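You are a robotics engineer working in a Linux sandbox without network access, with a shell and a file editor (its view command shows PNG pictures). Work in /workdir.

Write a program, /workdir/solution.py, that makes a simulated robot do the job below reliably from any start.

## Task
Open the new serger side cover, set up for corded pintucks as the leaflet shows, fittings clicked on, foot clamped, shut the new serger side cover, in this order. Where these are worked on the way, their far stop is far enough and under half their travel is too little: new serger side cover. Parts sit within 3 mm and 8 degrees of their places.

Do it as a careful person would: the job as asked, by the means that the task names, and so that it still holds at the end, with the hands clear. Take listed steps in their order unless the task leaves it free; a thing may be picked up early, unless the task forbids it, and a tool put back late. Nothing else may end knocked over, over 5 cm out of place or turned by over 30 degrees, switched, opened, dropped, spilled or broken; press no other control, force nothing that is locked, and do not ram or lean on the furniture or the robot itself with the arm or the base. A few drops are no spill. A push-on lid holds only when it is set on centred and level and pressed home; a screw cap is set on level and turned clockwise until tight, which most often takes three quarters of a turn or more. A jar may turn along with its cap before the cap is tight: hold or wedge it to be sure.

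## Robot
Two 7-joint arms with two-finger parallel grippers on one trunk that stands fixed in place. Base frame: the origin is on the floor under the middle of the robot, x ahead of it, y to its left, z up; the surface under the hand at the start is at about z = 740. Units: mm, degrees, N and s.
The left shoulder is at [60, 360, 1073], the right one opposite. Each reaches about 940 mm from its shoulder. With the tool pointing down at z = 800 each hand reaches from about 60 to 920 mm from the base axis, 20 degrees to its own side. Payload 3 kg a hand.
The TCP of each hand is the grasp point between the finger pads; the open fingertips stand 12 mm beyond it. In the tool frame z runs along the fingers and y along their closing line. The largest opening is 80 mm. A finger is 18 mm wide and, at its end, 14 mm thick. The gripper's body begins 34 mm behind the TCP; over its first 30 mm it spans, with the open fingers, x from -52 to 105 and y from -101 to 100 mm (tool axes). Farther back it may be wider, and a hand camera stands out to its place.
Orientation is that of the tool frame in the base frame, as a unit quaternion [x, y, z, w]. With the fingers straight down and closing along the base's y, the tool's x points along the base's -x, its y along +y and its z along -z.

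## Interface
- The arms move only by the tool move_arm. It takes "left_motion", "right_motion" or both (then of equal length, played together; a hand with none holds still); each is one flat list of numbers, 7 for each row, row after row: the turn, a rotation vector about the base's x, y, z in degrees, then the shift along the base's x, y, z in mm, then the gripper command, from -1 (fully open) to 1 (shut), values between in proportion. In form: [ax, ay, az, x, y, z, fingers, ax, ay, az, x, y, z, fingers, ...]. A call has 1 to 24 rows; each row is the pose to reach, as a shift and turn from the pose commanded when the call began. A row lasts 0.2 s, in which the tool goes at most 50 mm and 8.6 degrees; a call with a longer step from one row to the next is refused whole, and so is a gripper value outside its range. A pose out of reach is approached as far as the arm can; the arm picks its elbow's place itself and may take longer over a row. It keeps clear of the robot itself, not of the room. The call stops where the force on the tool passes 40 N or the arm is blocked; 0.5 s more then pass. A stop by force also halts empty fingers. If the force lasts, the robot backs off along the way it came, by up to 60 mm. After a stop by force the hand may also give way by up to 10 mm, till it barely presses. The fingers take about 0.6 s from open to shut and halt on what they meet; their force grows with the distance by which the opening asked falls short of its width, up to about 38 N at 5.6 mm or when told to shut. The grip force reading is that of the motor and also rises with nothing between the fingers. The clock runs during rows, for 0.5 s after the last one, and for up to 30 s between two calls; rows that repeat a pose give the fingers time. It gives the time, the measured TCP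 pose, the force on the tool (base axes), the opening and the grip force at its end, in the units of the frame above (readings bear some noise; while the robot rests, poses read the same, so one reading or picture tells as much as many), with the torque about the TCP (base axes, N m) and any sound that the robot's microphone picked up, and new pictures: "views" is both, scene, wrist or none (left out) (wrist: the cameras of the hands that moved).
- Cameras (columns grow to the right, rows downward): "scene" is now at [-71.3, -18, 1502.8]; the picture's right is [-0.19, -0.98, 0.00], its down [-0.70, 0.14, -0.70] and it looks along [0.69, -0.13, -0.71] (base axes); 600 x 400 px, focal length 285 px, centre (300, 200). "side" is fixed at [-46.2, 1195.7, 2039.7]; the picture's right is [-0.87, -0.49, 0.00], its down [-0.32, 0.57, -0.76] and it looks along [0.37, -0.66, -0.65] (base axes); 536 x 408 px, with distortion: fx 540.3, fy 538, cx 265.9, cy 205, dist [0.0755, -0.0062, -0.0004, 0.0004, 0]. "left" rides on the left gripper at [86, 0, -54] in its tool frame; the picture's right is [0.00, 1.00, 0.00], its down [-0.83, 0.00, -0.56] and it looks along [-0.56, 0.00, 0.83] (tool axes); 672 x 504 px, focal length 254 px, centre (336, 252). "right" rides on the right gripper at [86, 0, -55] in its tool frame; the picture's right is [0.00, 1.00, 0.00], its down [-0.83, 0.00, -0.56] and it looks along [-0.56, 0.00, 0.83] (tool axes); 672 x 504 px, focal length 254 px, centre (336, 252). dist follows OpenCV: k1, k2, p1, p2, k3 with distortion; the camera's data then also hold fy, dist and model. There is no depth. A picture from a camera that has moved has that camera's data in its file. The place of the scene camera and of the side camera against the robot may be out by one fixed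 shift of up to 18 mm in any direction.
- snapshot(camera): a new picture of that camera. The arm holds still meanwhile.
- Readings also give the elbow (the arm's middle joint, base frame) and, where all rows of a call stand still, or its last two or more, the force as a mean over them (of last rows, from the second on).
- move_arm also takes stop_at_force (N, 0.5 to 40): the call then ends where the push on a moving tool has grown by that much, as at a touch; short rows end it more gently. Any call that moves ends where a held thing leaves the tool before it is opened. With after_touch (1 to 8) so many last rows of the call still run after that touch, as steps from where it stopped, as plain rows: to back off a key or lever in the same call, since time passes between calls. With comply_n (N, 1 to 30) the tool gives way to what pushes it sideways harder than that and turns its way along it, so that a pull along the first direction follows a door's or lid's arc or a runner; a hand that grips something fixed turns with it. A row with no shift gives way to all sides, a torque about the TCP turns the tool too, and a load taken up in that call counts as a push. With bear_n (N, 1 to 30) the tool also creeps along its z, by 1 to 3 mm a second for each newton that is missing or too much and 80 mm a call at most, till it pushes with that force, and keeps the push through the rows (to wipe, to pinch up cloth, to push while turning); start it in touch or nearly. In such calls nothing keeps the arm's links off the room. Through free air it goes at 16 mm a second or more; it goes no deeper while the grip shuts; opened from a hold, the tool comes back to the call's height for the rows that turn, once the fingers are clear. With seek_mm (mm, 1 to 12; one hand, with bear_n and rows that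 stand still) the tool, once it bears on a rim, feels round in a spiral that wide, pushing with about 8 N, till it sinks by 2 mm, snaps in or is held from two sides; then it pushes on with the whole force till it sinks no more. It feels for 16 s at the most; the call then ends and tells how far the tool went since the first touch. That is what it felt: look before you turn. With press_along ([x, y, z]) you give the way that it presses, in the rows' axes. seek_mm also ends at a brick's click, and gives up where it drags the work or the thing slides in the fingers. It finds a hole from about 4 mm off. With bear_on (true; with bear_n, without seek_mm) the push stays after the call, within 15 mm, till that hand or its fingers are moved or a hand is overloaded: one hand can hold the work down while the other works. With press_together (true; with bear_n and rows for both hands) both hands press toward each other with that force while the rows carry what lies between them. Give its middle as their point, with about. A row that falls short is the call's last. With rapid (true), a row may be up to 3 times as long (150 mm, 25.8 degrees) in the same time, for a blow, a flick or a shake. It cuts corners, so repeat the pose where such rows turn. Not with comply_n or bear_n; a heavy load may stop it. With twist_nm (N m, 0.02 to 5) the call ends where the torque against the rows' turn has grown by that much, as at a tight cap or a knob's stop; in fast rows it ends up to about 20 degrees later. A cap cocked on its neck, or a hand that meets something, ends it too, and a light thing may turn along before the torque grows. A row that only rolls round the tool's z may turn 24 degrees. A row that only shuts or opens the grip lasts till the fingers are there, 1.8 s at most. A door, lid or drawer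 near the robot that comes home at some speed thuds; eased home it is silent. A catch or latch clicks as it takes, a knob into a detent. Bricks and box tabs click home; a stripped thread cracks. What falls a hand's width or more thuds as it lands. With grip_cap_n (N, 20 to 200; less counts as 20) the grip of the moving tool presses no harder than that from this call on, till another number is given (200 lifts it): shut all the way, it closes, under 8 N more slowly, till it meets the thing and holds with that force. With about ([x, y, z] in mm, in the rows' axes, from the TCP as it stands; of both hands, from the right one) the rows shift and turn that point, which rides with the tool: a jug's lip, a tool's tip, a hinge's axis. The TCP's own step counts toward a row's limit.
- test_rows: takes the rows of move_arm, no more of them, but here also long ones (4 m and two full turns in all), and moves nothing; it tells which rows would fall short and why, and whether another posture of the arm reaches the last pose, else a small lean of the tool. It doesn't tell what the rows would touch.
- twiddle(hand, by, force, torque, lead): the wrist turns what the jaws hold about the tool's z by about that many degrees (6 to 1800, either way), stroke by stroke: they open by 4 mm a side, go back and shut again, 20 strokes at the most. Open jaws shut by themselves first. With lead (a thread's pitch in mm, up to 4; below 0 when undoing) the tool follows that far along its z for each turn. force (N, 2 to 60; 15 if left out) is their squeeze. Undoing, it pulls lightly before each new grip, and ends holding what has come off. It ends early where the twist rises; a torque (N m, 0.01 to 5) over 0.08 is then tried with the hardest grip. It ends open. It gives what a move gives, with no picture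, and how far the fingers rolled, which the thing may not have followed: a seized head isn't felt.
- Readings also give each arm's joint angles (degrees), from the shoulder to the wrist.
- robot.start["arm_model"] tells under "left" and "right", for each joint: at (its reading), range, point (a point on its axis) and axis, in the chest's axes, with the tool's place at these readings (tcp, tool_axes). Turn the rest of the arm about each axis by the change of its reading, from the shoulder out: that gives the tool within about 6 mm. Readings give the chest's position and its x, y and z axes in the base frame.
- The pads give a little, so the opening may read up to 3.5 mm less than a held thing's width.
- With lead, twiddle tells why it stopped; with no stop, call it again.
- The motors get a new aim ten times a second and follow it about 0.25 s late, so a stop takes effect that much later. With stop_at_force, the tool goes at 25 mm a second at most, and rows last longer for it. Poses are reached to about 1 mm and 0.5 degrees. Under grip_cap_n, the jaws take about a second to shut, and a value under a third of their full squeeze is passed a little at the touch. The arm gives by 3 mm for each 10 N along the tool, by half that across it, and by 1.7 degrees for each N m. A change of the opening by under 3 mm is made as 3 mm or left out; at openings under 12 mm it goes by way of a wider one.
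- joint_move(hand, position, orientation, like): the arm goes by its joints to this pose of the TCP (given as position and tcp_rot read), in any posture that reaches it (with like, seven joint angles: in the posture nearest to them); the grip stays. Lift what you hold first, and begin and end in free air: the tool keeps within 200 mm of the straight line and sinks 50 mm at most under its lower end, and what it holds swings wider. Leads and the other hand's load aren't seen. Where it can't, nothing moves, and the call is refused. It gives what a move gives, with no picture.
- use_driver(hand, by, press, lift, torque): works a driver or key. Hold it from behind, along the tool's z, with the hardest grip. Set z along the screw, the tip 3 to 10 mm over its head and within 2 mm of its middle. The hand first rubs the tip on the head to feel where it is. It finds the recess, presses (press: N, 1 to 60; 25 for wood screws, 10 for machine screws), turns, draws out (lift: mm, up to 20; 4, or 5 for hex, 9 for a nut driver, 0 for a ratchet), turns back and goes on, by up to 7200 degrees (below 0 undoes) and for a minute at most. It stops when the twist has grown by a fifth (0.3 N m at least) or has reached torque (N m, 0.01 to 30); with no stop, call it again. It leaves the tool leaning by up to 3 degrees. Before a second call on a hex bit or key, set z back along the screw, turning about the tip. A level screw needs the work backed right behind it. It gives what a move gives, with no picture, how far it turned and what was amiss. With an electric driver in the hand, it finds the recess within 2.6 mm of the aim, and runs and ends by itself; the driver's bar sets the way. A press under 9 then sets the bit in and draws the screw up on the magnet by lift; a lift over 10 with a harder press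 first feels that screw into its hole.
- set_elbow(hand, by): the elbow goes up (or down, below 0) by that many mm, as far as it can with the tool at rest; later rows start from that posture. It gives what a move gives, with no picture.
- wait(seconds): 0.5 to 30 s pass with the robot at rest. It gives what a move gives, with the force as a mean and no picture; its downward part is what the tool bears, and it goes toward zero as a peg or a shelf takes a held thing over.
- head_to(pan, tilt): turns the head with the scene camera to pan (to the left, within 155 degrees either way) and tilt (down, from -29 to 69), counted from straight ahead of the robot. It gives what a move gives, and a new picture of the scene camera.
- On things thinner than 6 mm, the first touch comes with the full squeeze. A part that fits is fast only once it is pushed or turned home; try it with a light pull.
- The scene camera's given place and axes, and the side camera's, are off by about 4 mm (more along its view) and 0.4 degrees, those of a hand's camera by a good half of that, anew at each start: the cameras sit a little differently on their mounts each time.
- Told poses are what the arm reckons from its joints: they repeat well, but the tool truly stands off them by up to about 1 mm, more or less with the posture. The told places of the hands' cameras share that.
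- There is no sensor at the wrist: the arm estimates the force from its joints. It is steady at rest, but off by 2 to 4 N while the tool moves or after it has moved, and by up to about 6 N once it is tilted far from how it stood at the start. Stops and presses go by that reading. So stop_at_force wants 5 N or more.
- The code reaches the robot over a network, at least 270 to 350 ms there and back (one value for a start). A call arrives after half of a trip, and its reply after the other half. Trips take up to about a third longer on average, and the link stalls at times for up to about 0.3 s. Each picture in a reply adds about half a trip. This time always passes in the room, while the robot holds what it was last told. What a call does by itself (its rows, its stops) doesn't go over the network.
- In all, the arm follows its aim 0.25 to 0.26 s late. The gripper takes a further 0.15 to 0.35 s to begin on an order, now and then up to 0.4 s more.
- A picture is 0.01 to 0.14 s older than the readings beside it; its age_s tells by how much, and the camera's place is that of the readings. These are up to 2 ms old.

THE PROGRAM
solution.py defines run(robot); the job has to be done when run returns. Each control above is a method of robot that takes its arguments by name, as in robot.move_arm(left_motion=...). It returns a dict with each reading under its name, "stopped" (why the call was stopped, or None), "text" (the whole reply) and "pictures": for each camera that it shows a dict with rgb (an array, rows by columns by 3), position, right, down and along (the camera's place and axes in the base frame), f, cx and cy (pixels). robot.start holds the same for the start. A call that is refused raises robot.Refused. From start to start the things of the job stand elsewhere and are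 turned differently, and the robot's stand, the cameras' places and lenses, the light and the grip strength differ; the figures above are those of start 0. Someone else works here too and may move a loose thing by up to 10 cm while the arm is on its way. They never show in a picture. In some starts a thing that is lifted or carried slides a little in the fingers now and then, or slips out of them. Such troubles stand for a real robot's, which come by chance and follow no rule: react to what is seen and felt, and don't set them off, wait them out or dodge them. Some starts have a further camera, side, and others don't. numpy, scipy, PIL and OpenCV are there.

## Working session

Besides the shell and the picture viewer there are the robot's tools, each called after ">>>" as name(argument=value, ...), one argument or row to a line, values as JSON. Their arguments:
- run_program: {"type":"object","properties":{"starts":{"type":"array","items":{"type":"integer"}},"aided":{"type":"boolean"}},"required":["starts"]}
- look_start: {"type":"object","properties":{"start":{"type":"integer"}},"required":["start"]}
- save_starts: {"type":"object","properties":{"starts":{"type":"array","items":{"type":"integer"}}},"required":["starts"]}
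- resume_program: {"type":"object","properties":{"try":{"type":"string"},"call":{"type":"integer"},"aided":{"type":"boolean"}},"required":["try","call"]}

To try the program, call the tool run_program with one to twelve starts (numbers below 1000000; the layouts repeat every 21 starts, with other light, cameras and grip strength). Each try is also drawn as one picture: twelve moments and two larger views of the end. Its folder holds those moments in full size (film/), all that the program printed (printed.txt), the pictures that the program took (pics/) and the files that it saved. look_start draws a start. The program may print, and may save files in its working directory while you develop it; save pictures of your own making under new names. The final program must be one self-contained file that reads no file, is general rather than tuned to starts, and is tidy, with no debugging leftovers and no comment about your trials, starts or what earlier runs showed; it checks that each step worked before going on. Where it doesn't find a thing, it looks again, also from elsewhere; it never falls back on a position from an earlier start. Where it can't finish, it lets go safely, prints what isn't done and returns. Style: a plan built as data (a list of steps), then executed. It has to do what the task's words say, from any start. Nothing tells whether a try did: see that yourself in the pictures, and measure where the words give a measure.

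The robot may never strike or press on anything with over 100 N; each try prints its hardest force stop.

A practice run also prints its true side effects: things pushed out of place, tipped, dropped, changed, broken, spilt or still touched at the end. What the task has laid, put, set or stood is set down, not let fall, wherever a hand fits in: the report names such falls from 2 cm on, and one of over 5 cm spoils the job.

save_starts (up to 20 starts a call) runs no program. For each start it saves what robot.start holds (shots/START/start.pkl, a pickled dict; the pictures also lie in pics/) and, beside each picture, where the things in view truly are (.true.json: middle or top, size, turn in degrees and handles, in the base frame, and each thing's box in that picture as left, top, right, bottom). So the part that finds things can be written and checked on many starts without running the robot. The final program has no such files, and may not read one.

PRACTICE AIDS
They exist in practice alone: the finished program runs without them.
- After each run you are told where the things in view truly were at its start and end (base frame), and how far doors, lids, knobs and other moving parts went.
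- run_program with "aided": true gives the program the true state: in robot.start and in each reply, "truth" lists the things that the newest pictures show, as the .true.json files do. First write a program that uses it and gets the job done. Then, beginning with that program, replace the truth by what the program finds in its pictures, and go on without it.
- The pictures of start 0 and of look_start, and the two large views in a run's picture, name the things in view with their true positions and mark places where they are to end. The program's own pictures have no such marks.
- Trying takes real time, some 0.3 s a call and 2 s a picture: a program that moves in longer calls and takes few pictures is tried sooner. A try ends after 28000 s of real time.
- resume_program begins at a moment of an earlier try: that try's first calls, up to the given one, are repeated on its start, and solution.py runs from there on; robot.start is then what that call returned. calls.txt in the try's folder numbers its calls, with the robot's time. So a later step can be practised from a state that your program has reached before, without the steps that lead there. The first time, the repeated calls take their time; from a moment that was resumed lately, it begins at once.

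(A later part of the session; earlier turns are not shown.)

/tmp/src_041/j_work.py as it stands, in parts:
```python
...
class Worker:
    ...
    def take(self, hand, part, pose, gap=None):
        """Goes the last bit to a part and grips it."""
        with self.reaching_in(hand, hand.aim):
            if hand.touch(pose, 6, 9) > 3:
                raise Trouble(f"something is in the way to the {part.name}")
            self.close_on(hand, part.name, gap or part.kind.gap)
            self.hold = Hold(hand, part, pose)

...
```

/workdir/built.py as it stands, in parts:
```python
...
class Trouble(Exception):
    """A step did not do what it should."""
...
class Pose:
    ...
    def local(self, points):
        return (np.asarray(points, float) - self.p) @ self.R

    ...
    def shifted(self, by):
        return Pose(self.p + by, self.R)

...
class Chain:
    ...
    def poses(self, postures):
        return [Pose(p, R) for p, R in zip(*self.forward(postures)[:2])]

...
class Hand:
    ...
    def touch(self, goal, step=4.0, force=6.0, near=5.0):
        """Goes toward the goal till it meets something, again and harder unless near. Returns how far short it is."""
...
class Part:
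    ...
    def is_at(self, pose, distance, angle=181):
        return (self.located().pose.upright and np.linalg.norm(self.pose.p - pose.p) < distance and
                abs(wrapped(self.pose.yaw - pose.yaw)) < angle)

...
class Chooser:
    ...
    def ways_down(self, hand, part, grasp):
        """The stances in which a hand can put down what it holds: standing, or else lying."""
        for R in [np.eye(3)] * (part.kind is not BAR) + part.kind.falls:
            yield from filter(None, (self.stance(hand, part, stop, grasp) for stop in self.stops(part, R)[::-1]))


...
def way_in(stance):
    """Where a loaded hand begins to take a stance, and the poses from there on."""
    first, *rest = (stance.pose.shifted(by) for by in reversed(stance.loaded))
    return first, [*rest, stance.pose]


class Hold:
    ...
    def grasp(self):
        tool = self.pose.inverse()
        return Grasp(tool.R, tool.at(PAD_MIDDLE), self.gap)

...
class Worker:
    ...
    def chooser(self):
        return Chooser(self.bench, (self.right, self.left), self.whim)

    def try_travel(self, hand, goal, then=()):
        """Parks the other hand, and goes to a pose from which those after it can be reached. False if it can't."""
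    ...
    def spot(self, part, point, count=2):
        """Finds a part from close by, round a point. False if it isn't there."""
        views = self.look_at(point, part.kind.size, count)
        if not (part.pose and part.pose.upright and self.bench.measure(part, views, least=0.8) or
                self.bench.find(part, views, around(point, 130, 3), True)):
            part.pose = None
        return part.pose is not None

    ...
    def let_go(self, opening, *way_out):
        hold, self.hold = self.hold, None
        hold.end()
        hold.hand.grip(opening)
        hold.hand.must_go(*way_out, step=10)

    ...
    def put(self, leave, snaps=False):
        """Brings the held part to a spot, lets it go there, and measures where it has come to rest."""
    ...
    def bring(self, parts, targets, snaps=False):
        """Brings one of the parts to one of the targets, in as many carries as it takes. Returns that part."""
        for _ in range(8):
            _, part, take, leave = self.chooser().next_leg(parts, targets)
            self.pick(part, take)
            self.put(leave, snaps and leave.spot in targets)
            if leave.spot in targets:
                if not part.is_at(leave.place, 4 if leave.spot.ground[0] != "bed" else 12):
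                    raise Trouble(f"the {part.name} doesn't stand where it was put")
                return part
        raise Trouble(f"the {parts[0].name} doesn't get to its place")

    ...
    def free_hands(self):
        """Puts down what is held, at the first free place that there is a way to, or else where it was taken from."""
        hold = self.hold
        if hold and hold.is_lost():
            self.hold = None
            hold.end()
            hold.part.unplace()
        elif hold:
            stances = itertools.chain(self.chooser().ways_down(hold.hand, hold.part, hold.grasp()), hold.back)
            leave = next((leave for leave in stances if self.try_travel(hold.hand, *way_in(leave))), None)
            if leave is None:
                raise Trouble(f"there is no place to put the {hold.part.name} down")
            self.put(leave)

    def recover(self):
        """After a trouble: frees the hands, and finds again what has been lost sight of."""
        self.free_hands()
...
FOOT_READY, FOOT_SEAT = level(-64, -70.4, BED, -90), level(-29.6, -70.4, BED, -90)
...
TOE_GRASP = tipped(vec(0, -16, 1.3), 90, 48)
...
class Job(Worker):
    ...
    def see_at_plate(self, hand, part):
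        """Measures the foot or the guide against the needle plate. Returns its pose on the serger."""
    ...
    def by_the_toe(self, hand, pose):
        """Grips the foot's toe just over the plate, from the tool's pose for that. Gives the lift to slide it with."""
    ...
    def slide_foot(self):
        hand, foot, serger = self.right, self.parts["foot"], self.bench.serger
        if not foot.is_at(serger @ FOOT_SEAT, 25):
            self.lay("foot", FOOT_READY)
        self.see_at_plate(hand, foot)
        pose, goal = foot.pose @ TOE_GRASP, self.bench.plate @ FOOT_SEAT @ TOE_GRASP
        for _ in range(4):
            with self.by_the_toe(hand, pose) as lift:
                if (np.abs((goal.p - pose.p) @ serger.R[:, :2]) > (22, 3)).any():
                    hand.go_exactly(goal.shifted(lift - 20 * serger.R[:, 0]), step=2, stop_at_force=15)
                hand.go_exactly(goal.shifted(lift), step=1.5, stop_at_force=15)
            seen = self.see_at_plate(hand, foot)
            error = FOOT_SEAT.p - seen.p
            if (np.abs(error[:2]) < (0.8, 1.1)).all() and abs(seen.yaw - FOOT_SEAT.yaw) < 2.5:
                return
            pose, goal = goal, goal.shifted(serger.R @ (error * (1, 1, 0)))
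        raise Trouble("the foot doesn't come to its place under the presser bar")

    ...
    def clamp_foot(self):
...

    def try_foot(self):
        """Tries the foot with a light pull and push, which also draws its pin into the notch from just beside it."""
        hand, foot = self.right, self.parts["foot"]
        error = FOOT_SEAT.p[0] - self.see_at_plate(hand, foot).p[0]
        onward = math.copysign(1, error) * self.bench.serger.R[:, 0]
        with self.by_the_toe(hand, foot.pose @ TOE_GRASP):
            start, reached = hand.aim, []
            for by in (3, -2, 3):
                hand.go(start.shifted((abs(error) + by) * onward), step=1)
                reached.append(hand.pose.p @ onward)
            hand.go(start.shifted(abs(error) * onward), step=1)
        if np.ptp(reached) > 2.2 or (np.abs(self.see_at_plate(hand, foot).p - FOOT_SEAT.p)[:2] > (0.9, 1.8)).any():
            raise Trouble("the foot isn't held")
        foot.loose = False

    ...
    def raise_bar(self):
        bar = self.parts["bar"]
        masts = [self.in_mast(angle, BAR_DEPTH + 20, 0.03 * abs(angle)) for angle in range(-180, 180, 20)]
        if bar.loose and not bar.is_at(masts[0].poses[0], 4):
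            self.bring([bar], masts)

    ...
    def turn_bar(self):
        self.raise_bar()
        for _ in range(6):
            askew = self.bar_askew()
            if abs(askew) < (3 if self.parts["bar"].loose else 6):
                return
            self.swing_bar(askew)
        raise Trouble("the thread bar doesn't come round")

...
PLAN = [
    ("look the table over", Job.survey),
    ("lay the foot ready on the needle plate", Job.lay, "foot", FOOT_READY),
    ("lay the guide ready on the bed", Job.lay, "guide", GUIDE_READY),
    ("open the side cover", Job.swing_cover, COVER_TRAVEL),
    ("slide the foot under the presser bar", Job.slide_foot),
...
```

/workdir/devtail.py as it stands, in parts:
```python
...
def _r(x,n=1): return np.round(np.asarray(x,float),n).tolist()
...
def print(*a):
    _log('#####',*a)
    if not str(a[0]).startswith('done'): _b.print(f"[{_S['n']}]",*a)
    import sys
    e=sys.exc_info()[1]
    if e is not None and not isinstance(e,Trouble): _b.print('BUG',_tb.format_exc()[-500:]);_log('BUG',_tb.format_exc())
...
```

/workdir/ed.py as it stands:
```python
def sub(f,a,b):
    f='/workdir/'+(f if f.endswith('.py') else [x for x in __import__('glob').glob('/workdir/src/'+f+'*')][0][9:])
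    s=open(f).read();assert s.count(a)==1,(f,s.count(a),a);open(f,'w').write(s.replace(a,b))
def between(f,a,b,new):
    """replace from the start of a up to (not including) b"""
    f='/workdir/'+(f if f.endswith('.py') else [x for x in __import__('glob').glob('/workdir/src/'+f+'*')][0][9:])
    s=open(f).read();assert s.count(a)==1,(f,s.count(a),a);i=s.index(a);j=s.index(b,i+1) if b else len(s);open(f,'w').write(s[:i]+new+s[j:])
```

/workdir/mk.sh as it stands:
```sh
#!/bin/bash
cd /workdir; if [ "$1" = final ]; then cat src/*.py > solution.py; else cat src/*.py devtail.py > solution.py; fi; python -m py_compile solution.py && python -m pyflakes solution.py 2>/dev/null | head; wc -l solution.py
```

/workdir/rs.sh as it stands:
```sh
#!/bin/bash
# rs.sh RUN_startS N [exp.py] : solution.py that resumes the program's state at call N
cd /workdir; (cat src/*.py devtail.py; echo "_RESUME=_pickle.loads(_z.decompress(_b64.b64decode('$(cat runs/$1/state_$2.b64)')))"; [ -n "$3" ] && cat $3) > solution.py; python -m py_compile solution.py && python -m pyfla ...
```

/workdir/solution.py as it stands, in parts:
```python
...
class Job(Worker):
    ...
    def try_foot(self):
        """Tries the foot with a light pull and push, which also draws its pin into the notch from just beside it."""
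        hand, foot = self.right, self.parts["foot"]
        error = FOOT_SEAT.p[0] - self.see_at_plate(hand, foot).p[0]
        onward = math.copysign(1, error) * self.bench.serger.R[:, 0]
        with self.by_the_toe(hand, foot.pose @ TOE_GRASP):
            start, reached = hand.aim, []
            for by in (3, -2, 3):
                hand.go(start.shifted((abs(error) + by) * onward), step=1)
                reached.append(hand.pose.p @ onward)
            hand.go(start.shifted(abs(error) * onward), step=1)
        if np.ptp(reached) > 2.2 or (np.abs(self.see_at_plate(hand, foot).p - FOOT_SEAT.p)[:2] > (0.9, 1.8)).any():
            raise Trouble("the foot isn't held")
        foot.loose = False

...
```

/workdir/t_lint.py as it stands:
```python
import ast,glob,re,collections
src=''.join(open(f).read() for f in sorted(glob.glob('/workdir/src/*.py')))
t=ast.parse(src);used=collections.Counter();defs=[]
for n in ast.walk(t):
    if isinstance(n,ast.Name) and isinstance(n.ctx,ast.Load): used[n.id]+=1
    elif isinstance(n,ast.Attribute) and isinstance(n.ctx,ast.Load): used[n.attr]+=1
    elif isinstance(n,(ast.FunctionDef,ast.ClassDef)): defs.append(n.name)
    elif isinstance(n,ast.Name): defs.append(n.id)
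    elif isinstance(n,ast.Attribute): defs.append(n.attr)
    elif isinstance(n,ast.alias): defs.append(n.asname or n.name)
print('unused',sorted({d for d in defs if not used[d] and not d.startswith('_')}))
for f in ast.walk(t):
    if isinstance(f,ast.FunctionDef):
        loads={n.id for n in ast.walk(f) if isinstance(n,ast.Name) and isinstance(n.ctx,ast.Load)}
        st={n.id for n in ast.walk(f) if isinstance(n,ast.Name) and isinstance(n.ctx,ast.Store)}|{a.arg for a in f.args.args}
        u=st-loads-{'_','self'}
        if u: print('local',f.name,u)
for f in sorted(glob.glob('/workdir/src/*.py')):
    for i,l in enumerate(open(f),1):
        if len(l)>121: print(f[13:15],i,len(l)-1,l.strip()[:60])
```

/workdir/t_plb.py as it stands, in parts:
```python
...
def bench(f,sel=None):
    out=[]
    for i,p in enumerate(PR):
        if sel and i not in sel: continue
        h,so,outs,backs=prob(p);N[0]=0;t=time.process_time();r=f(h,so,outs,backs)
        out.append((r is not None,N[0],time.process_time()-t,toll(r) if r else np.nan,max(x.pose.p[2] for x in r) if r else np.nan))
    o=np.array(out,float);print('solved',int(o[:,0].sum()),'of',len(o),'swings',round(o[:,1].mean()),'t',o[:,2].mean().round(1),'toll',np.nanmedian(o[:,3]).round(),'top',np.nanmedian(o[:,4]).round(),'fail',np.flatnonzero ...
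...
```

```bash
cd /workdir && export OMP_NUM_THREADS=1 && python - <<'E'
from ed import *
between('k_','''        for _ in range(4):
            with self.by_the_toe(hand, pose) as lift:''','''            with self.by_the_toe(hand, pose) as lift:''','''        for _ in range(6):
''') if False else sub('k_','''        for _ in range(4):
            with self.by_the_toe''','''        for _ in range(6):
            with self.by_the_toe''')
sub('k_','''(np.abs(error[:2]) < (0.8, 1.1)).all()''','''(np.abs(error[:2]) < (0.8, 0.65)).all()''')
sub('k_','''goal.shifted(serger.R @ (error * (1, 1, 0)))''','''goal.shifted(serger.R @ (error * (0.9, 0.6, 0)))''')
between('k_','''    def try_foot(self):''','''        if np.ptp(reached)''','''    def try_foot(self):
        """Tries the foot with a light nudge, pull and push, which also draw it into the clamp from just beside it."""
        hand, foot, axes = self.right, self.parts["foot"], self.bench.serger.R
        error = (FOOT_SEAT.p - self.see_at_plate(hand, foot).p) * (1, 1, 0)
        onward, across, _ = (axes * np.copysign(1, error)).T
        with self.by_the_toe(hand, foot.pose @ TOE_GRASP):
            middle, reached = hand.aim.shifted(axes @ error), []
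            hand.go(middle.shifted(np.clip(3 * abs(error[1]), 0, 2) * across), step=1)
            for by in (3, -2, 3):
                hand.go(middle.shifted(by * onward), step=1)
                reached.append(hand.pose.p @ onward)
            hand.go(middle, step=1)
''')
sub('k_','''not bar.is_at(masts[0].poses[0], 4):''','''not bar.is_at(masts[0].poses[0], 12):''')
sub('j_','''4 if leave.spot.ground[0] != "bed" else 12):''','''12 if leave.spot.ground[0] in ("bed", "mast") else 4):''')
sub('j_','''            if leave is None:
                raise Trouble(f"there is no place to put the {hold.part.name} down")
            self.put(leave)
''','''            if leave:
                self.put(leave)
            elif take := next((take for take in hold.back if np.linalg.norm(take.pose.p - hold.hand.pose.p) < 25), None):
                hold.hand.touch(take.pose)
                self.let_go(take.grasp.opening, hold.hand.pose.shifted(take.empty))
            else:
                raise Trouble(f"there is no place to put the {hold.part.name} down")
''')
E
python t_lint.py; sed -n '88,135p' devtail.py | cut -c1-200
cat > exp/side.py <<'E'

_SIDE=-1.5
def _exp(job):
    global FOOT_SEAT
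    seat=FOOT_SEAT;FOOT_SEAT=seat.shifted(_SIDE*Y)
    job.slide_foot();job.clamp_foot();FOOT_SEAT=seat
    go=job.right.go
    def g(*a,**k):
        r=go(*a,**k)
        if k.get('step')==1: _b.print('   aim',_r(job.bench.serger.local(a[-1].p)),'at',_r(job.bench.serger.local(job.right.pose.p)),'F',_r(job.right.force@job.bench.serger.R))
        return r
    job.right.go=g
    see=job.see_at_plate
    def s(h,p):
        o=see(h,p);_b.print('  seen',_r(o.p-seat.p),_r(o.yaw),[ (t.get('name'),{k:v for k,v in t.items() if 'slid' in k or 'travel' in k or 'at'==k}) for t in job.rig.reply.get('truth',[]) if 'presser bar' in str(t.get('name'))]);return o
    job.see_at_plate=s
    for k in range(2):
        try: job.try_foot();_b.print('held');break
        except Trouble as t: _b.print('trouble',t)
PLAN[:]=[("slide the foot under the presser bar",_exp)]
E
./rs.sh 064_start168 125 exp/side.py
```

```text
unused []
j_ 348 121 elif take := next((take for take in hold.back if np.linalg.n
def _hin(h,*a): _hi(h,*a);_log('  HOLD',h.part.name,h.gap)
Hold.__init__=_hin
import zlib as _z, base64 as _b64
_RESUME=None
def _flat(x):
    if isinstance(x,Pose): return ('POSE',x.p.tolist(),x.R.tolist())
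    if isinstance(x,Part): return ('PART',x.name)
    if isinstance(x,Hand): return ('HAND',x.side)
    if isinstance(x,dict): return {k:_flat(v) for k,v in x.items()}
    if type(x) in (list,tuple): return type(x)(_flat(v) for v in x)
    return x
def _unflat(x,j):
    if type(x) is tuple and x and type(x[0]) is str and x[0] in('POSE','PART','HAND'): return Pose(*x[1:]) if x[0]=='POSE' else j.parts[x[1]] if x[0]=='PART' else getattr(j,x[1])
    if isinstance(x,dict): return {k:_unflat(v,j) for k,v in x.items()}
    if type(x) in (list,tuple): return type(x)(_unflat(v,j) for v in x)
    return x
_rel=Relief.__init__
def _ri(s,cells,heights): _rel(s,cells,heights);s.heights=heights
Relief.__init__=_ri
def _save(j,title):
    b=j.bench;pick=lambda o,*no:_flat({k:v for k,v in vars(o).items() if k not in no})
    st=dict(n=_S['n'],title=title,bench=pick(b,'parts','clutter','bare'),bare=None if b.bare is None else np.uint8(np.minimum(b.bare,255)),heights=b.clutter and np.int16(b.clutter[0].heights),
            parts={k:pick(p,'kind') for k,p in j.parts.items()},hands={h.side:_flat(dict(correction=h.correction,opening=h.opening,aim=h.aim,load=h.load)) for h in (j.left,j.right)},
            first=[(v.hand.side,_flat(v.pose)) for v in j.first_views],hold=j.hold and {**pick(j.hold,'back'),'back':()},model={k:j.rig.robot.start.get(k) for k in('arm_model','chest position','chest 
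    open(f"state_{_S['n']}.b64",'w').write(_b64.b64encode(_z.compress(_pickle.dumps(st))).decode())
def _restore(j,st):
    vars(j.bench).update(_unflat(st['bench'],j));j.bench.bare=None if st['bare'] is None else st['bare']*1.0
    if len(st['heights']): j.bench.clutter=[Relief(grid(*REACH,10),st['heights']*1.0)]
    for k,v in st['parts'].items(): vars(j.parts[k]).update(_unflat(v,j))
    for k,v in st['hands'].items(): vars(getattr(j,k)).update(_unflat(v,j))
    if st['hold']: j.hold=Hold.__new__(Hold);vars(j.hold).update(_unflat(st['hold'],j))
    _S['n']=st['n']
_co=carry_out
def carry_out(job,title,*a):
    if _RESUME and not _S.get('on') and title!=_RESUME['title']: return True
    _S['on']=True;_S['title']=title;_save(job,title);return _co(job,title,*a)
_rec=Job.recover
def _rc(j,*a): _save(j,_S.get('title'));return _rec(j,*a)
Job.recover=_rc
_init=Job.__init__
def _i(self,robot):
    if _RESUME: robot.start.update({k:v for k,v in _RESUME['model'].items() if k not in robot.start})
    _init(self,robot);_S['job']=self
    if _RESUME: _restore(self,_RESUME)
Job.__init__=_i
_run=run
def run(robot):
    try: _run(robot)
150435 solution.py
```

>>> resume_program(
  try="064_start168",
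  call=125,
  aided=true,
)

```text
start 168: the program ran to its end; ended at 440 s after 84 calls; force stops 0; side effects: none; picture: runs/072_start168/film.png
truly, at the start (base frame, mm): new serger side cover middle [479.0, 31.0, 809.0], turned to -0.0 degrees (shut 0.0, open 55.0); corded tuck foot middle [593.0, 250.0, 764.0], turned -81.0 degrees; cone holder middle [605.0, -250.0, 762.0], turned -110.0 degrees; serger cone middle [761.0, -443.0, 796.0], turned -95.0 degrees; cone holder middle [587.0, -406.0, 762.0], turned -95.0 degrees; serger cone middle [675.0, -543.0, 796.0], turned -88.0 degrees; cone holder middle [547.0, -521.0, 762.0], turned -95.0 degrees; serger cone middle [663.0, -399.0, 796.0], turned -106.0 degrees; cord reel middle [394.0, -301.0, 758.0], turned -106.0 degrees; pintuck guide middle [605.0, 201.0, 763.0], turned -81.0 degrees; reel cap middle [513.0, -310.0, 746.0], turned -103.0 degrees; thread bar middle [830.0, -279.0, 840.0], turned -177.0 degrees; new serger stitch length dial middle [622.0, -233.0, 962.0], turned to 90.0 degrees (shut 0.0, open 180.0); new serger hem selector middle [571.0, -182.0, 964.0], slid to -0.0 (shut 0.0, open 14.0); new serger speed slider middle [526.0, -50.0, 959.0], slid to 0.0 (shut 0.0, open 20.0); new serger presser foot lever middle [491.0, 98.0, 912.0], turned to 0.0 degrees (shut 0.0, open 50.0)
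truly, at the end (base frame, mm): new serger side cover middle [461.0, 80.0, 806.0], turned to 55.0 degrees (shut 0.0, open 55.0); corded tuck foot middle [514.0, -7.0, 859.0], turned -70.0 degrees; cone holder middle [605.0, -250.0, 762.0], turned -110.0 degrees; serger cone middle [761.0, -443.0, 796.0], turned -95.0 degrees; cone holder middle [587.0, -406.0, 762.0], turned -95.0 degrees; serger cone middle [675.0, -543.0, 796.0], turned -88.0 degrees; cone holder middle [547.0, -521.0, 762.0], turned -95.0 degrees; serger cone middle [663.0, -399.0, 796.0], turned -106.0 degrees; cord reel middle [394.0, -301.0, 758.0], turned -106.0 degrees; pintuck guide middle [450.0, -80.0, 862.0], turned -21.0 degrees; reel cap middle [513.0, -310.0, 746.0], turned -103.0 degrees; thread bar middle [830.0, -279.0, 840.0], turned -177.0 degrees; new serger needle bar middle [515.0, -6.0, 891.0], slid to -0.0 (shut 0.0, open 14.0); new serger speed slider middle [526.0, -50.0, 959.0], slid to 0.0 (shut 0.0, open 20.0); new serger feed dog middle [514.0, -6.0, 850.0], slid to 0.0 (shut 0.0, open 5.0); new serger looper cover middle [482.0, -57.0, 810.0], turned to 0.0 degrees (shut 0.0, open 80.0)
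truly, parts that move: new serger side cover turns from 0 (shut) to 55 (open) degrees: -0 at the start, -0 to 55 on the way, 55 at the end; new serger stitch length dial turns from 0 (shut) to 180 (open) degrees: 90 at the start, 90 to 90 on the way, 90 at the end; new serger hem selector slides from 0 (shut) to 14 (open) mm: -0 at the start, -0 to -0 on the way, -0 at the end; new serger speed slider slides from 0 (shut) to 20 (open) mm: 0 at the start, 0 to 0 on the way, 0 at the end; new serger presser foot lever turns from 0 (shut) to 50 (open) degrees: 0 at the start, 0 to 50 on the way, 50 at the end; new serger threading door turns from 0 (shut) to 85 (open) degrees: -0 at the start, -0 to -0 on the way, -0 at the end; new serger needle bar slides from 0 (shut) to 14 (open) mm: -0 at the start, -0 to -0 on the way, -0 at the end; new serger presser bar slides from 0 (shut) to 7 (open) mm: 0 at the start, 0 to 6.5 on the way, 6.5 at the end
  seen [1.0, -1.2, 0.0] -89.4 []
   aim [-47.6, -71.9, 867.2] at [-47.8, -71.4, 869.7] F [0.7, -1.3, -1.1]
   aim [-48.0, -69.6, 869.6] at [-47.6, -71.0, 870.1] F [0.8, -4.2, -1.2]
   aim [-51.0, -71.6, 869.6] at [-47.9, -71.1, 870.1] F [10.9, 0.3, -1.6]
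   aim [-46.0, -71.6, 869.6] at [-47.4, -71.1, 870.0] F [-3.8, -0.7, -1.0]
   aim [-51.0, -71.6, 869.6] at [-47.9, -71.2, 870.1] F [10.3, 0.8, -2.0]
   aim [-48.0, -71.6, 869.6] at [-47.8, -71.2, 870.1] F [1.7, -0.7, -1.9]
  seen [-0.3, -0.4, 0.0] -89.2 []
held
calls 209 cpu 10
```

```bash
cd /workdir && python - <<'E'
from ed import *
sub('j_','''            leave = next((leave for leave in stances if self.try_travel(hold.hand, *way_in(leave))), None)
            if leave:
                self.put(leave)
            elif take := next((take for take in hold.back if np.linalg.norm(take.pose.p - hold.hand.pose.p) < 25), None):
                hold.hand.touch(take.pose)
                self.let_go(take.grasp.opening, hold.hand.pose.shifted(take.empty))
''','''            if leave := next((leave for leave in stances if self.try_travel(hand, *way_in(leave))), None):
                self.put(leave)
            elif take := next((take for take in hold.back if np.linalg.norm(take.pose.p - hand.pose.p) < 25), None):
                hand.touch(take.pose)
                self.let_go(take.grasp.opening, hand.pose.shifted(take.empty))
''')
sub('j_','''            stances = itertools.chain(self.chooser().ways_down(hold.hand, hold.part, hold.grasp()), hold.back)''','''            hand = hold.hand
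            stances = itertools.chain(self.chooser().ways_down(hand, hold.part, hold.grasp()), hold.back)''')
E
python t_lint.py; sed -i 's/_SIDE=-1.5/_SIDE=-2.3/' exp/side.py; ./rs.sh 064_start168 125 exp/side.py
```

```text
unused []
150422 solution.py
```

>>> resume_program(
  try="064_start168",
  call=125,
  aided=true,
)

```text
start 168: the program ran to its end; ended at 556 s after 146 calls; force stops 0; side effects: none; picture: runs/073_start168/film.png
truly, at the start (base frame, mm): new serger side cover middle [479.0, 31.0, 809.0], turned to -0.0 degrees (shut 0.0, open 55.0); corded tuck foot middle [593.0, 250.0, 764.0], turned -81.0 degrees; cone holder middle [605.0, -250.0, 762.0], turned -110.0 degrees; serger cone middle [761.0, -443.0, 796.0], turned -95.0 degrees; cone holder middle [587.0, -406.0, 762.0], turned -95.0 degrees; serger cone middle [675.0, -543.0, 796.0], turned -88.0 degrees; cone holder middle [547.0, -521.0, 762.0], turned -95.0 degrees; serger cone middle [663.0, -399.0, 796.0], turned -106.0 degrees; cord reel middle [394.0, -301.0, 758.0], turned -106.0 degrees; pintuck guide middle [605.0, 201.0, 763.0], turned -81.0 degrees; reel cap middle [513.0, -310.0, 746.0], turned -103.0 degrees; thread bar middle [830.0, -279.0, 840.0], turned -177.0 degrees; new serger stitch length dial middle [622.0, -233.0, 962.0], turned to 90.0 degrees (shut 0.0, open 180.0); new serger hem selector middle [571.0, -182.0, 964.0], slid to -0.0 (shut 0.0, open 14.0); new serger speed slider middle [526.0, -50.0, 959.0], slid to 0.0 (shut 0.0, open 20.0); new serger presser foot lever middle [491.0, 98.0, 912.0], turned to 0.0 degrees (shut 0.0, open 50.0)
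truly, at the end (base frame, mm): new serger side cover middle [461.0, 80.0, 806.0], turned to 55.0 degrees (shut 0.0, open 55.0); corded tuck foot middle [514.0, -6.0, 859.0], turned -70.0 degrees; cone holder middle [605.0, -250.0, 762.0], turned -110.0 degrees; serger cone middle [761.0, -443.0, 796.0], turned -95.0 degrees; cone holder middle [587.0, -406.0, 762.0], turned -95.0 degrees; serger cone middle [675.0, -543.0, 796.0], turned -88.0 degrees; cone holder middle [547.0, -521.0, 762.0], turned -95.0 degrees; serger cone middle [663.0, -399.0, 796.0], turned -106.0 degrees; cord reel middle [394.0, -301.0, 758.0], turned -106.0 degrees; pintuck guide middle [450.0, -80.0, 862.0], turned -21.0 degrees; reel cap middle [513.0, -310.0, 746.0], turned -103.0 degrees; thread bar middle [830.0, -279.0, 840.0], turned -177.0 degrees; new serger needle bar middle [515.0, -6.0, 891.0], slid to -0.0 (shut 0.0, open 14.0); new serger feed dog middle [514.0, -6.0, 850.0], slid to 0.0 (shut 0.0, open 5.0); new serger looper cover middle [482.0, -57.0, 810.0], turned to -0.0 degrees (shut 0.0, open 80.0); new serger presser bar middle [550.0, 7.0, 892.0], slid to 6.5 (shut 0.0, open 7.0)
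truly, parts that move: new serger side cover turns from 0 (shut) to 55 (open) degrees: -0 at the start, -0 to 55 on the way, 55 at the end; new serger stitch length dial turns from 0 (shut) to 180 (open) degrees: 90 at the start, 90 to 90 on the way, 90 at the end; new serger hem selector slides from 0 (shut) to 14 (open) mm: -0 at the start, -0 to -0 on the way, -0 at the end; new serger speed slider slides from 0 (shut) to 20 (open) mm: 0 at the start, 0 to 0 on the way, 0 at the end; new serger presser foot lever turns from 0 (shut) to 50 (open) degrees: 0 at the start, 0 to 0 on the way, 0 at the end; new serger feed dog slides from 0 (shut) to 5 (open) mm: 0 at the start, 0 to 0 on the way, 0 at the end; new serger needle bar slides from 0 (shut) to 14 (open) mm: -0 at the start, -0 to -0 on the way, -0 at the end; new serger presser bar slides from 0 (shut) to 7 (open) mm: 0 at the start, 0 to 6.5 on the way, 6.5 at the end
  seen [0.7, -2.6, 0.0] -90.2 [('new serger presser bar', {})]
   aim [-47.9, -73.3, 867.1] at [-47.6, -73.2, 870.1] F [2.6, -0.1, -1.4]
   aim [-48.4, -68.4, 870.8] at [-47.8, -71.2, 870.6] F [2.9, -5.4, -0.8]
   aim [-51.4, -70.4, 870.8] at [-48.9, -70.8, 870.7] F [6.6, -0.2, -2.1]
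   aim [-46.4, -70.4, 870.8] at [-48.9, -70.8, 870.7] F [-1.9, -0.8, -1.2]
   aim [-51.4, -70.4, 870.8] at [-49.1, -70.8, 870.7] F [6.9, 0.0, -2.0]
   aim [-48.4, -70.4, 870.8] at [-49.1, -70.8, 870.7] F [-0.0, -1.3, -1.1]
  seen [-1.3, -0.9, 0.0] -90.4 [('new serger presser bar', {})]
trouble the foot isn't held
  seen [-1.2, -0.9, 0.0] -90.5 [('new serger presser bar', {})]
   aim [-50.5, -71.2, 867.6] at [-50.7, -70.7, 869.7] F [2.0, 0.0, -0.7]
   aim [-49.2, -69.3, 869.8] at [-49.9, -70.4, 870.1] F [-0.0, -4.5, 0.7]
   aim [-46.2, -71.3, 869.8] at [-49.5, -70.3, 870.1] F [-4.5, -0.1, 0.6]
   aim [-51.2, -71.3, 869.8] at [-49.6, -70.3, 870.1] F [5.7, 1.2, -0.9]
   aim [-46.2, -71.3, 869.8] at [-49.4, -70.5, 870.1] F [-5.2, 1.0, 0.5]
   aim [-49.2, -71.3, 869.8] at [-49.4, -70.5, 870.1] F [0.3, 1.5, -0.8]
  seen [0.3, -0.0, 0.0] -89.5 [('new serger presser bar', {})]
held
calls 271 cpu 15
```

```bash
cd /workdir && python - <<'E'
from ed import *
sub('k_','''(np.abs(self.see_at_plate(hand, foot).p - FOOT_SEAT.p)[:2] > (0.9, 1.8)).any():''','''np.abs(self.see_at_plate(hand, foot).p - FOOT_SEAT.p)[:2].max() > 0.9:''')
E
python t_lint.py; ./mk.sh final; cp solution.py /tmp/solution_final_074.py; diff /tmp/solution_final_070.py solution.py
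```

```text
unused []
2506 solution.py
2136c2136
<                 if not part.is_at(leave.place, 4 if leave.spot.ground[0] != "bed" else 12):
---
>                 if not part.is_at(leave.place, 12 if leave.spot.ground[0] in ("bed", "mast") else 4):
2174,2176c2174,2181
<             stances = itertools.chain(self.chooser().ways_down(hold.hand, hold.part, hold.grasp()), hold.back)
<             leave = next((leave for leave in stances if self.try_travel(hold.hand, *way_in(leave))), None)
<             if leave is None:
---
>             hand = hold.hand
>             stances = itertools.chain(self.chooser().ways_down(hand, hold.part, hold.grasp()), hold.back)
>             if leave := next((leave for leave in stances if self.try_travel(hand, *way_in(leave))), None):
>                 self.put(leave)
>             elif take := next((take for take in hold.back if np.linalg.norm(take.pose.p - hand.pose.p) < 25), None):
>                 hand.touch(take.pose)
>                 self.let_go(take.grasp.opening, hand.pose.shifted(take.empty))
>             else:
2178d2182
<             self.put(leave)
2292c2296
<         for _ in range(4):
---
>         for _ in range(6):
2299c2303
<             if (np.abs(error[:2]) < (0.8, 1.1)).all() and abs(seen.yaw - FOOT_SEAT.yaw) < 2.5:
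---
>             if (np.abs(error[:2]) < (0.8, 0.65)).all() and abs(seen.yaw - FOOT_SEAT.yaw) < 2.5:
2301c2305
<             pose, goal = goal, goal.shifted(serger.R @ (error * (1, 1, 0)))
---
>             pose, goal = goal, goal.shifted(serger.R @ (error * (0.9, 0.6, 0)))
2324,2327c2328,2331
<         """Tries the foot with a light pull and push, which also draws its pin into the notch from just beside it."""
<         hand, foot = self.right, self.parts["foot"]
<         error = FOOT_SEAT.p[0] - self.see_at_plate(hand, foot).p[0]
<         onward = math.copysign(1, error) * self.bench.serger.R[:, 0]
---
>         """Tries the foot with a light nudge, pull and push, which also draw it into the clamp from just beside it."""
>         hand, foot, axes = self.right, self.parts["foot"], self.bench.serger.R
>         error = (FOOT_SEAT.p - self.see_at_plate(hand, foot).p) * (1, 1, 0)
>         onward, across, _ = (axes * np.copysign(1, error)).T
2329c2333,2334
<             start, reached = hand.aim, []
---
>             middle, reached = hand.aim.shifted(axes @ error), []
>             hand.go(middle.shifted(np.clip(3 * abs(error[1]), 0, 2) * across), step=1)
2331c2336
<                 hand.go(start.shifted((abs(error) + by) * onward), step=1)
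---
>                 hand.go(middle.shifted(by * onward), step=1)
2333,2334c2338,2339
<             hand.go(start.shifted(abs(error) * onward), step=1)
<         if np.ptp(reached) > 2.2 or (np.abs(self.see_at_plate(hand, foot).p - FOOT_SEAT.p)[:2] > (0.9, 1.8)).any():
---
>             hand.go(middle, step=1)
>         if np.ptp(reached) > 2.2 or np.abs(self.see_at_plate(hand, foot).p - FOOT_SEAT.p)[:2].max() > 0.9:
2397c2402
<         if bar.loose and not bar.is_at(masts[0].poses[0], 4):
---
>         if bar.loose and not bar.is_at(masts[0].poses[0], 12):
```

>>> run_program(
  starts=[182,183,184,185,186,187,188,189,190,191],
)

```text
start 182: the program ran to its end; ended at 1376 s after 695 calls; force stops 1, the hardest at 40 N; side effects: none; picture: runs/074_start182/film.png
truly, at the start (base frame, mm): new serger side cover middle [479.0, 131.0, 809.0], turned to -0.0 degrees (shut 0.0, open 55.0); corded tuck foot middle [504.0, 335.0, 764.0], turned -58.0 degrees; cone holder middle [652.0, -219.0, 762.0], turned -115.0 degrees; serger cone middle [764.0, -317.0, 796.0], turned -73.0 degrees; cone holder middle [569.0, -318.0, 762.0], turned -97.0 degrees; serger cone middle [672.0, -326.0, 796.0], turned -91.0 degrees; cone holder middle [554.0, -395.0, 762.0], turned -93.0 degrees; serger cone middle [536.0, -124.0, 796.0], turned -79.0 degrees; cord reel middle [403.0, -207.0, 758.0], turned -93.0 degrees; pintuck guide middle [535.0, 294.0, 763.0], turned -58.0 degrees; reel cap middle [508.0, -225.0, 746.0], turned -88.0 degrees; thread bar middle [928.0, -217.0, 840.0], turned -177.0 degrees; new serger speed slider middle [526.0, 50.0, 959.0], slid to 0.0 (shut 0.0, open 20.0); new serger presser foot lever middle [491.0, 198.0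, 912.0], turned to 0.0 degrees (shut 0.0, open 50.0); new serger presser bar middle [550.0, 107.0, 898.0], slid to 0.0 (shut 0.0, open 7.0); new serger hem selector middle [571.0, -82.0, 964.0], slid to -0.0 (shut 0.0, open 14.0)
truly, at the end (base frame, mm): new serger side cover middle [479.0, 131.0, 809.0], turned to 0.0 degrees (shut 0.0, open 55.0); corded tuck foot middle [514.0, 93.0, 859.0], turned -67.0 degrees; cone holder middle [772.0, -94.0, 971.0], turned -103.0 degrees; serger cone middle [726.0, 48.0, 1009.0], turned -68.0 degrees; cone holder middle [751.0, -20.0, 971.0], turned -157.0 degrees; serger cone middle [752.0, -20.0, 1009.0], turned 159.0 degrees; cone holder middle [726.0, 48.0, 971.0], turned 92.0 degrees; serger cone middle [772.0, -95.0, 1009.0], turned -59.0 degrees; cord reel middle [686.0, -130.0, 967.0], turned 101.0 degrees; pintuck guide middle [470.0, 82.0, 856.0], turned -71.0 degrees; reel cap middle [686.0, -130.0, 991.0], turned -58.0 degrees; thread bar middle [687.0, -22.0, 1198.0], turned -71.0 degrees
truly, parts that move: new serger side cover turns from 0 (shut) to 55 (open) degrees: -0 at the start, -0 to 55 on the way, 0 at the end; new serger speed slider slides from 0 (shut) to 20 (open) mm: 0 at the start, 0 to 0 on the way, 0 at the end; new serger presser foot lever turns from 0 (shut) to 50 (open) degrees: 0 at the start, 0 to 50 on the way, 50 at the end; new serger presser bar slides from 0 (shut) to 7 (open) mm: 0 at the start, 0 to 6.5 on the way, 6.5 at the end; new serger hem selector slides from 0 (shut) to 14 (open) mm: -0 at the start, -0 to -0 on the way, -0 at the end; new serger stitch length dial turns from 0 (shut) to 180 (open) degrees: 90 at the start, 90 to 90 on the way, 90 at the end; new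 serger needle bar slides from 0 (shut) to 14 (open) mm: -0 at the start, -0 to -0 on the way, -0 at the end; new serger looper cover turns from 0 (shut) to 80 (open) degrees: 0 at the start, 0 to 0 on the way, -0 at the end
done: look the table over
done: lay the foot ready on the needle plate
done: lay the guide ready on the bed
done: open the side cover
done: slide the foot under the presser bar
done: clamp the foot with the lever
done: try the foot with a light pull
done: click the guide into its pocket
done: put a cone holder on the middle pin
done: put a cone holder on the left pin
trouble: put a cone holder on the right pin: no longer in its place: holder 3
done: put a cone holder on the right pin
done: put the yellow cone on the middle pin
done: put the orange cone on the left pin
done: put the blue cone on the right pin
done: put the cord reel on the front pin
done: click the cap on over the reel
done: stand the thread bar in the mast
done: turn the bar's long arm to the left
done: click the bar home
done: shut the side cover
done: take the hands clear

start 183: the program ran to its end; ended at 1104 s after 535 calls; force stops 0; side effects: none; picture: runs/074_start183/film.png
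truly, at the start (base frame, mm): new serger side cover middle [479.0, 131.0, 809.0], turned to -0.0 degrees (shut 0.0, open 55.0); corded tuck foot middle [618.0, 370.0, 764.0], turned -73.0 degrees; cone holder middle [598.0, -237.0, 762.0], turned -74.0 degrees; serger cone middle [766.0, -323.0, 796.0], turned -113.0 degrees; cone holder middle [515.0, -247.0, 762.0], turned -95.0 degrees; serger cone middle [676.0, -415.0, 796.0], turned -101.0 degrees; cone holder middle [581.0, -333.0, 762.0], turned -115.0 degrees; serger cone middle [735.0, -204.0, 796.0], turned -80.0 degrees; cord reel middle [575.0, -167.0, 758.0], turned -83.0 degrees; pintuck guide middle [636.0, 322.0, 763.0], turned -73.0 degrees; reel cap middle [500.0, -182.0, 746.0], turned -102.0 degrees; thread bar middle [968.0, -207.0, 840.0], turned 150.0 degrees; new serger hem selector middle [571.0, -82.0, 964.0], slid to -0.0 (shut 0.0, open 14.0); new serger stitch length dial middle [622.0, -133.0, 962.0], turned to 90.0 degrees (shut 0.0, open 180.0); new serger speed slider middle [526.0, 50.0, 959.0], slid to 0.0 (shut 0.0, open 20.0); new serger presser foot lever middle [491.0, 198.0, 912.0], turned to 0.0 degrees (shut 0.0, open 50.0)
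truly, at the end (base frame, mm): new serger side cover middle [479.0, 131.0, 809.0], turned to 0.0 degrees (shut 0.0, open 55.0); corded tuck foot middle [514.0, 93.0, 859.0], turned -70.0 degrees; cone holder middle [771.0, -93.0, 971.0], turned 6.0 degrees; serger cone middle [725.0, 48.0, 1009.0], turned -108.0 degrees; cone holder middle [750.0, -21.0, 971.0], turned -136.0 degrees; serger cone middle [749.0, -20.0, 1009.0], turned -31.0 degrees; cone holder middle [725.0, 48.0, 971.0], turned 60.0 degrees; serger cone middle [772.0, -94.0, 1009.0], turned -75.0 degrees; cord reel middle [686.0, -130.0, 967.0], turned -87.0 degrees; pintuck guide middle [470.0, 82.0, 856.0], turned -71.0 degrees; reel cap middle [685.0, -130.0, 991.0], turned -73.0 degrees; thread bar middle [686.0, -22.0, 1198.0], turned -70.0 degrees
truly, parts that move: new serger side cover turns from 0 (shut) to 55 (open) degrees: -0 at the start, -0 to 55 on the way, 0 at the end; new serger hem selector slides from 0 (shut) to 14 (open) mm: -0 at the start, -0 to -0 on the way, -0 at the end; new serger stitch length dial turns from 0 (shut) to 180 (open) degrees: 90 at the start, 90 to 90 on the way, 90 at the end; new serger speed slider slides from 0 (shut) to 20 (open) mm: 0 at the start, 0 to 0 on the way, 0 at the end; new serger presser foot lever turns from 0 (shut) to 50 (open) degrees: 0 at the start, 0 to 50 on the way, 50 at the end; new serger presser bar slides from 0 (shut) to 7 (open) mm: 0 at the start, 0 to 6.5 on the way, 6.5 at the end; new serger needle bar slides from 0 (shut) to 14 (open) mm: -0 at the start, -0 to -0 on the way, -0 at the end; new serger feed dog slides from 0 (shut) to 5 (open) mm: 0 at the start, 0 to 0 on the way, 0 at the end
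done: look the table over
done: lay the foot ready on the needle plate
done: lay the guide ready on the bed
done: open the side cover
done: slide the foot under the presser bar
done: clamp the foot with the lever
done: try the foot with a light pull
done: click the guide into its pocket
done: put a cone holder on the middle pin
done: put a cone holder on the left pin
done: put a cone holder on the right pin
done: put the yellow cone on the middle pin
done: put the orange cone on the left pin
done: put the blue cone on the right pin
done: put the cord reel on the front pin
done: click the cap on over the reel
done: stand the thread bar in the mast
done: turn the bar's long arm to the left
done: click the bar home
done: shut the side cover
done: take the hands clear

start 184: the program ran to its end; ended at 1083 s after 539 calls; force stops 0; side effects: none; picture: runs/074_start184/film.png
truly, at the start (base frame, mm): new serger side cover middle [429.0, 81.0, 809.0], turned to -0.0 degrees (shut 0.0, open 55.0); corded tuck foot middle [563.0, 285.0, 764.0], turned -112.0 degrees; cone holder middle [457.0, -294.0, 762.0], turned -116.0 degrees; serger cone middle [723.0, -334.0, 796.0], turned -114.0 degrees; cone holder middle [544.0, -376.0, 762.0], turned -85.0 degrees; serger cone middle [658.0, -426.0, 796.0], turned -72.0 degrees; cone holder middle [496.0, -467.0, 762.0], turned -83.0 degrees; serger cone middle [628.0, -276.0, 796.0], turned -74.0 degrees; cord reel middle [481.0, -178.0, 758.0], turned -111.0 degrees; pintuck guide middle [548.0, 236.0, 763.0], turned -112.0 degrees; reel cap middle [351.0, -335.0, 746.0], turned -88.0 degrees; thread bar middle [913.0, -206.0, 840.0], turned -153.0 degrees; new serger stitch length dial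 middle [572.0, -183.0, 962.0], turned to 90.0 degrees (shut 0.0, open 180.0); new serger speed slider middle [476.0, 0.0, 959.0], slid to 0.0 (shut 0.0, open 20.0); new serger hem selector middle [521.0, -132.0, 964.0], slid to -0.0 (shut 0.0, open 14.0); new serger presser foot lever middle [441.0, 148.0, 912.0], turned to 0.0 degrees (shut 0.0, open 50.0)
truly, at the end (base frame, mm): new serger side cover middle [429.0, 81.0, 809.0], turned to 0.0 degrees (shut 0.0, open 55.0); corded tuck foot middle [464.0, 43.0, 859.0], turned -68.0 degrees; cone holder middle [675.0, -3.0, 971.0], turned 44.0 degrees; serger cone middle [674.0, -3.0, 1009.0], turned -99.0 degrees; cone holder middle [721.0, -144.0, 971.0], turned -11.0 degrees; serger cone middle [700.0, -72.0, 1009.0], turned -53.0 degrees; cone holder middle [700.0, -71.0, 971.0], turned 123.0 degrees; serger cone middle [722.0, -145.0, 1009.0], turned -39.0 degrees; cord reel middle [636.0, -181.0, 967.0], turned -81.0 degrees; pintuck guide middle [420.0, 32.0, 856.0], turned -67.0 degrees; reel cap middle [635.0, -180.0, 991.0], turned -18.0 degrees; thread bar middle [636.0, -73.0, 1198.0], turned -69.0 degrees; new serger presser foot lever middle [446.0, 150.0, 900.0], turned to 50.0 degrees (shut 0.0, open 50.0); new serger stitch length dial middle [572.0, -183.0, 962.0], turned to 90.0 degrees (shut 0.0, open 180.0); new serger hem selector middle [521.0, -132.0, 964.0], slid to -0.0 (shut 0.0, open 14.0)
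truly, parts that move: new serger side cover turns from 0 (shut) to 55 (open) degrees: -0 at the start, -0 to 55 on the way, 0 at the end; new serger stitch length dial turns from 0 (shut) to 180 (open) degrees: 90 at the start, 90 to 90 on the way, 90 at the end; new serger speed slider slides from 0 (shut) to 20 (open) mm: 0 at the start, 0 to 0 on the way, 0 at the end; new serger hem selector slides from 0 (shut) to 14 (open) mm: -0 at the start, -0 to -0 on the way, -0 at the end; new serger presser foot lever turns from 0 (shut) to 50 (open) degrees: 0 at the start, 0 to 50 on the way, 50 at the end; new serger threading door turns from 0 (shut) to 85 (open) degrees: -0 at the start, -0 to -0 on the way, -0 at the end; new serger presser bar slides from 0 (shut) to 7 (open) mm: 0 at the start, 0 to 6.6 on the way, 6.5 at the end; new serger needle bar slides from 0 (shut) to 14 (open) mm: -0 at the start, -0 to -0 on the way, -0 at the end
done: look the table over
done: lay the foot ready on the needle plate
done: lay the guide ready on the bed
done: open the side cover
done: slide the foot under the presser bar
done: clamp the foot with the lever
done: try the foot with a light pull
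done: click the guide into its pocket
done: put a cone holder on the middle pin
done: put a cone holder on the left pin
done: put a cone holder on the right pin
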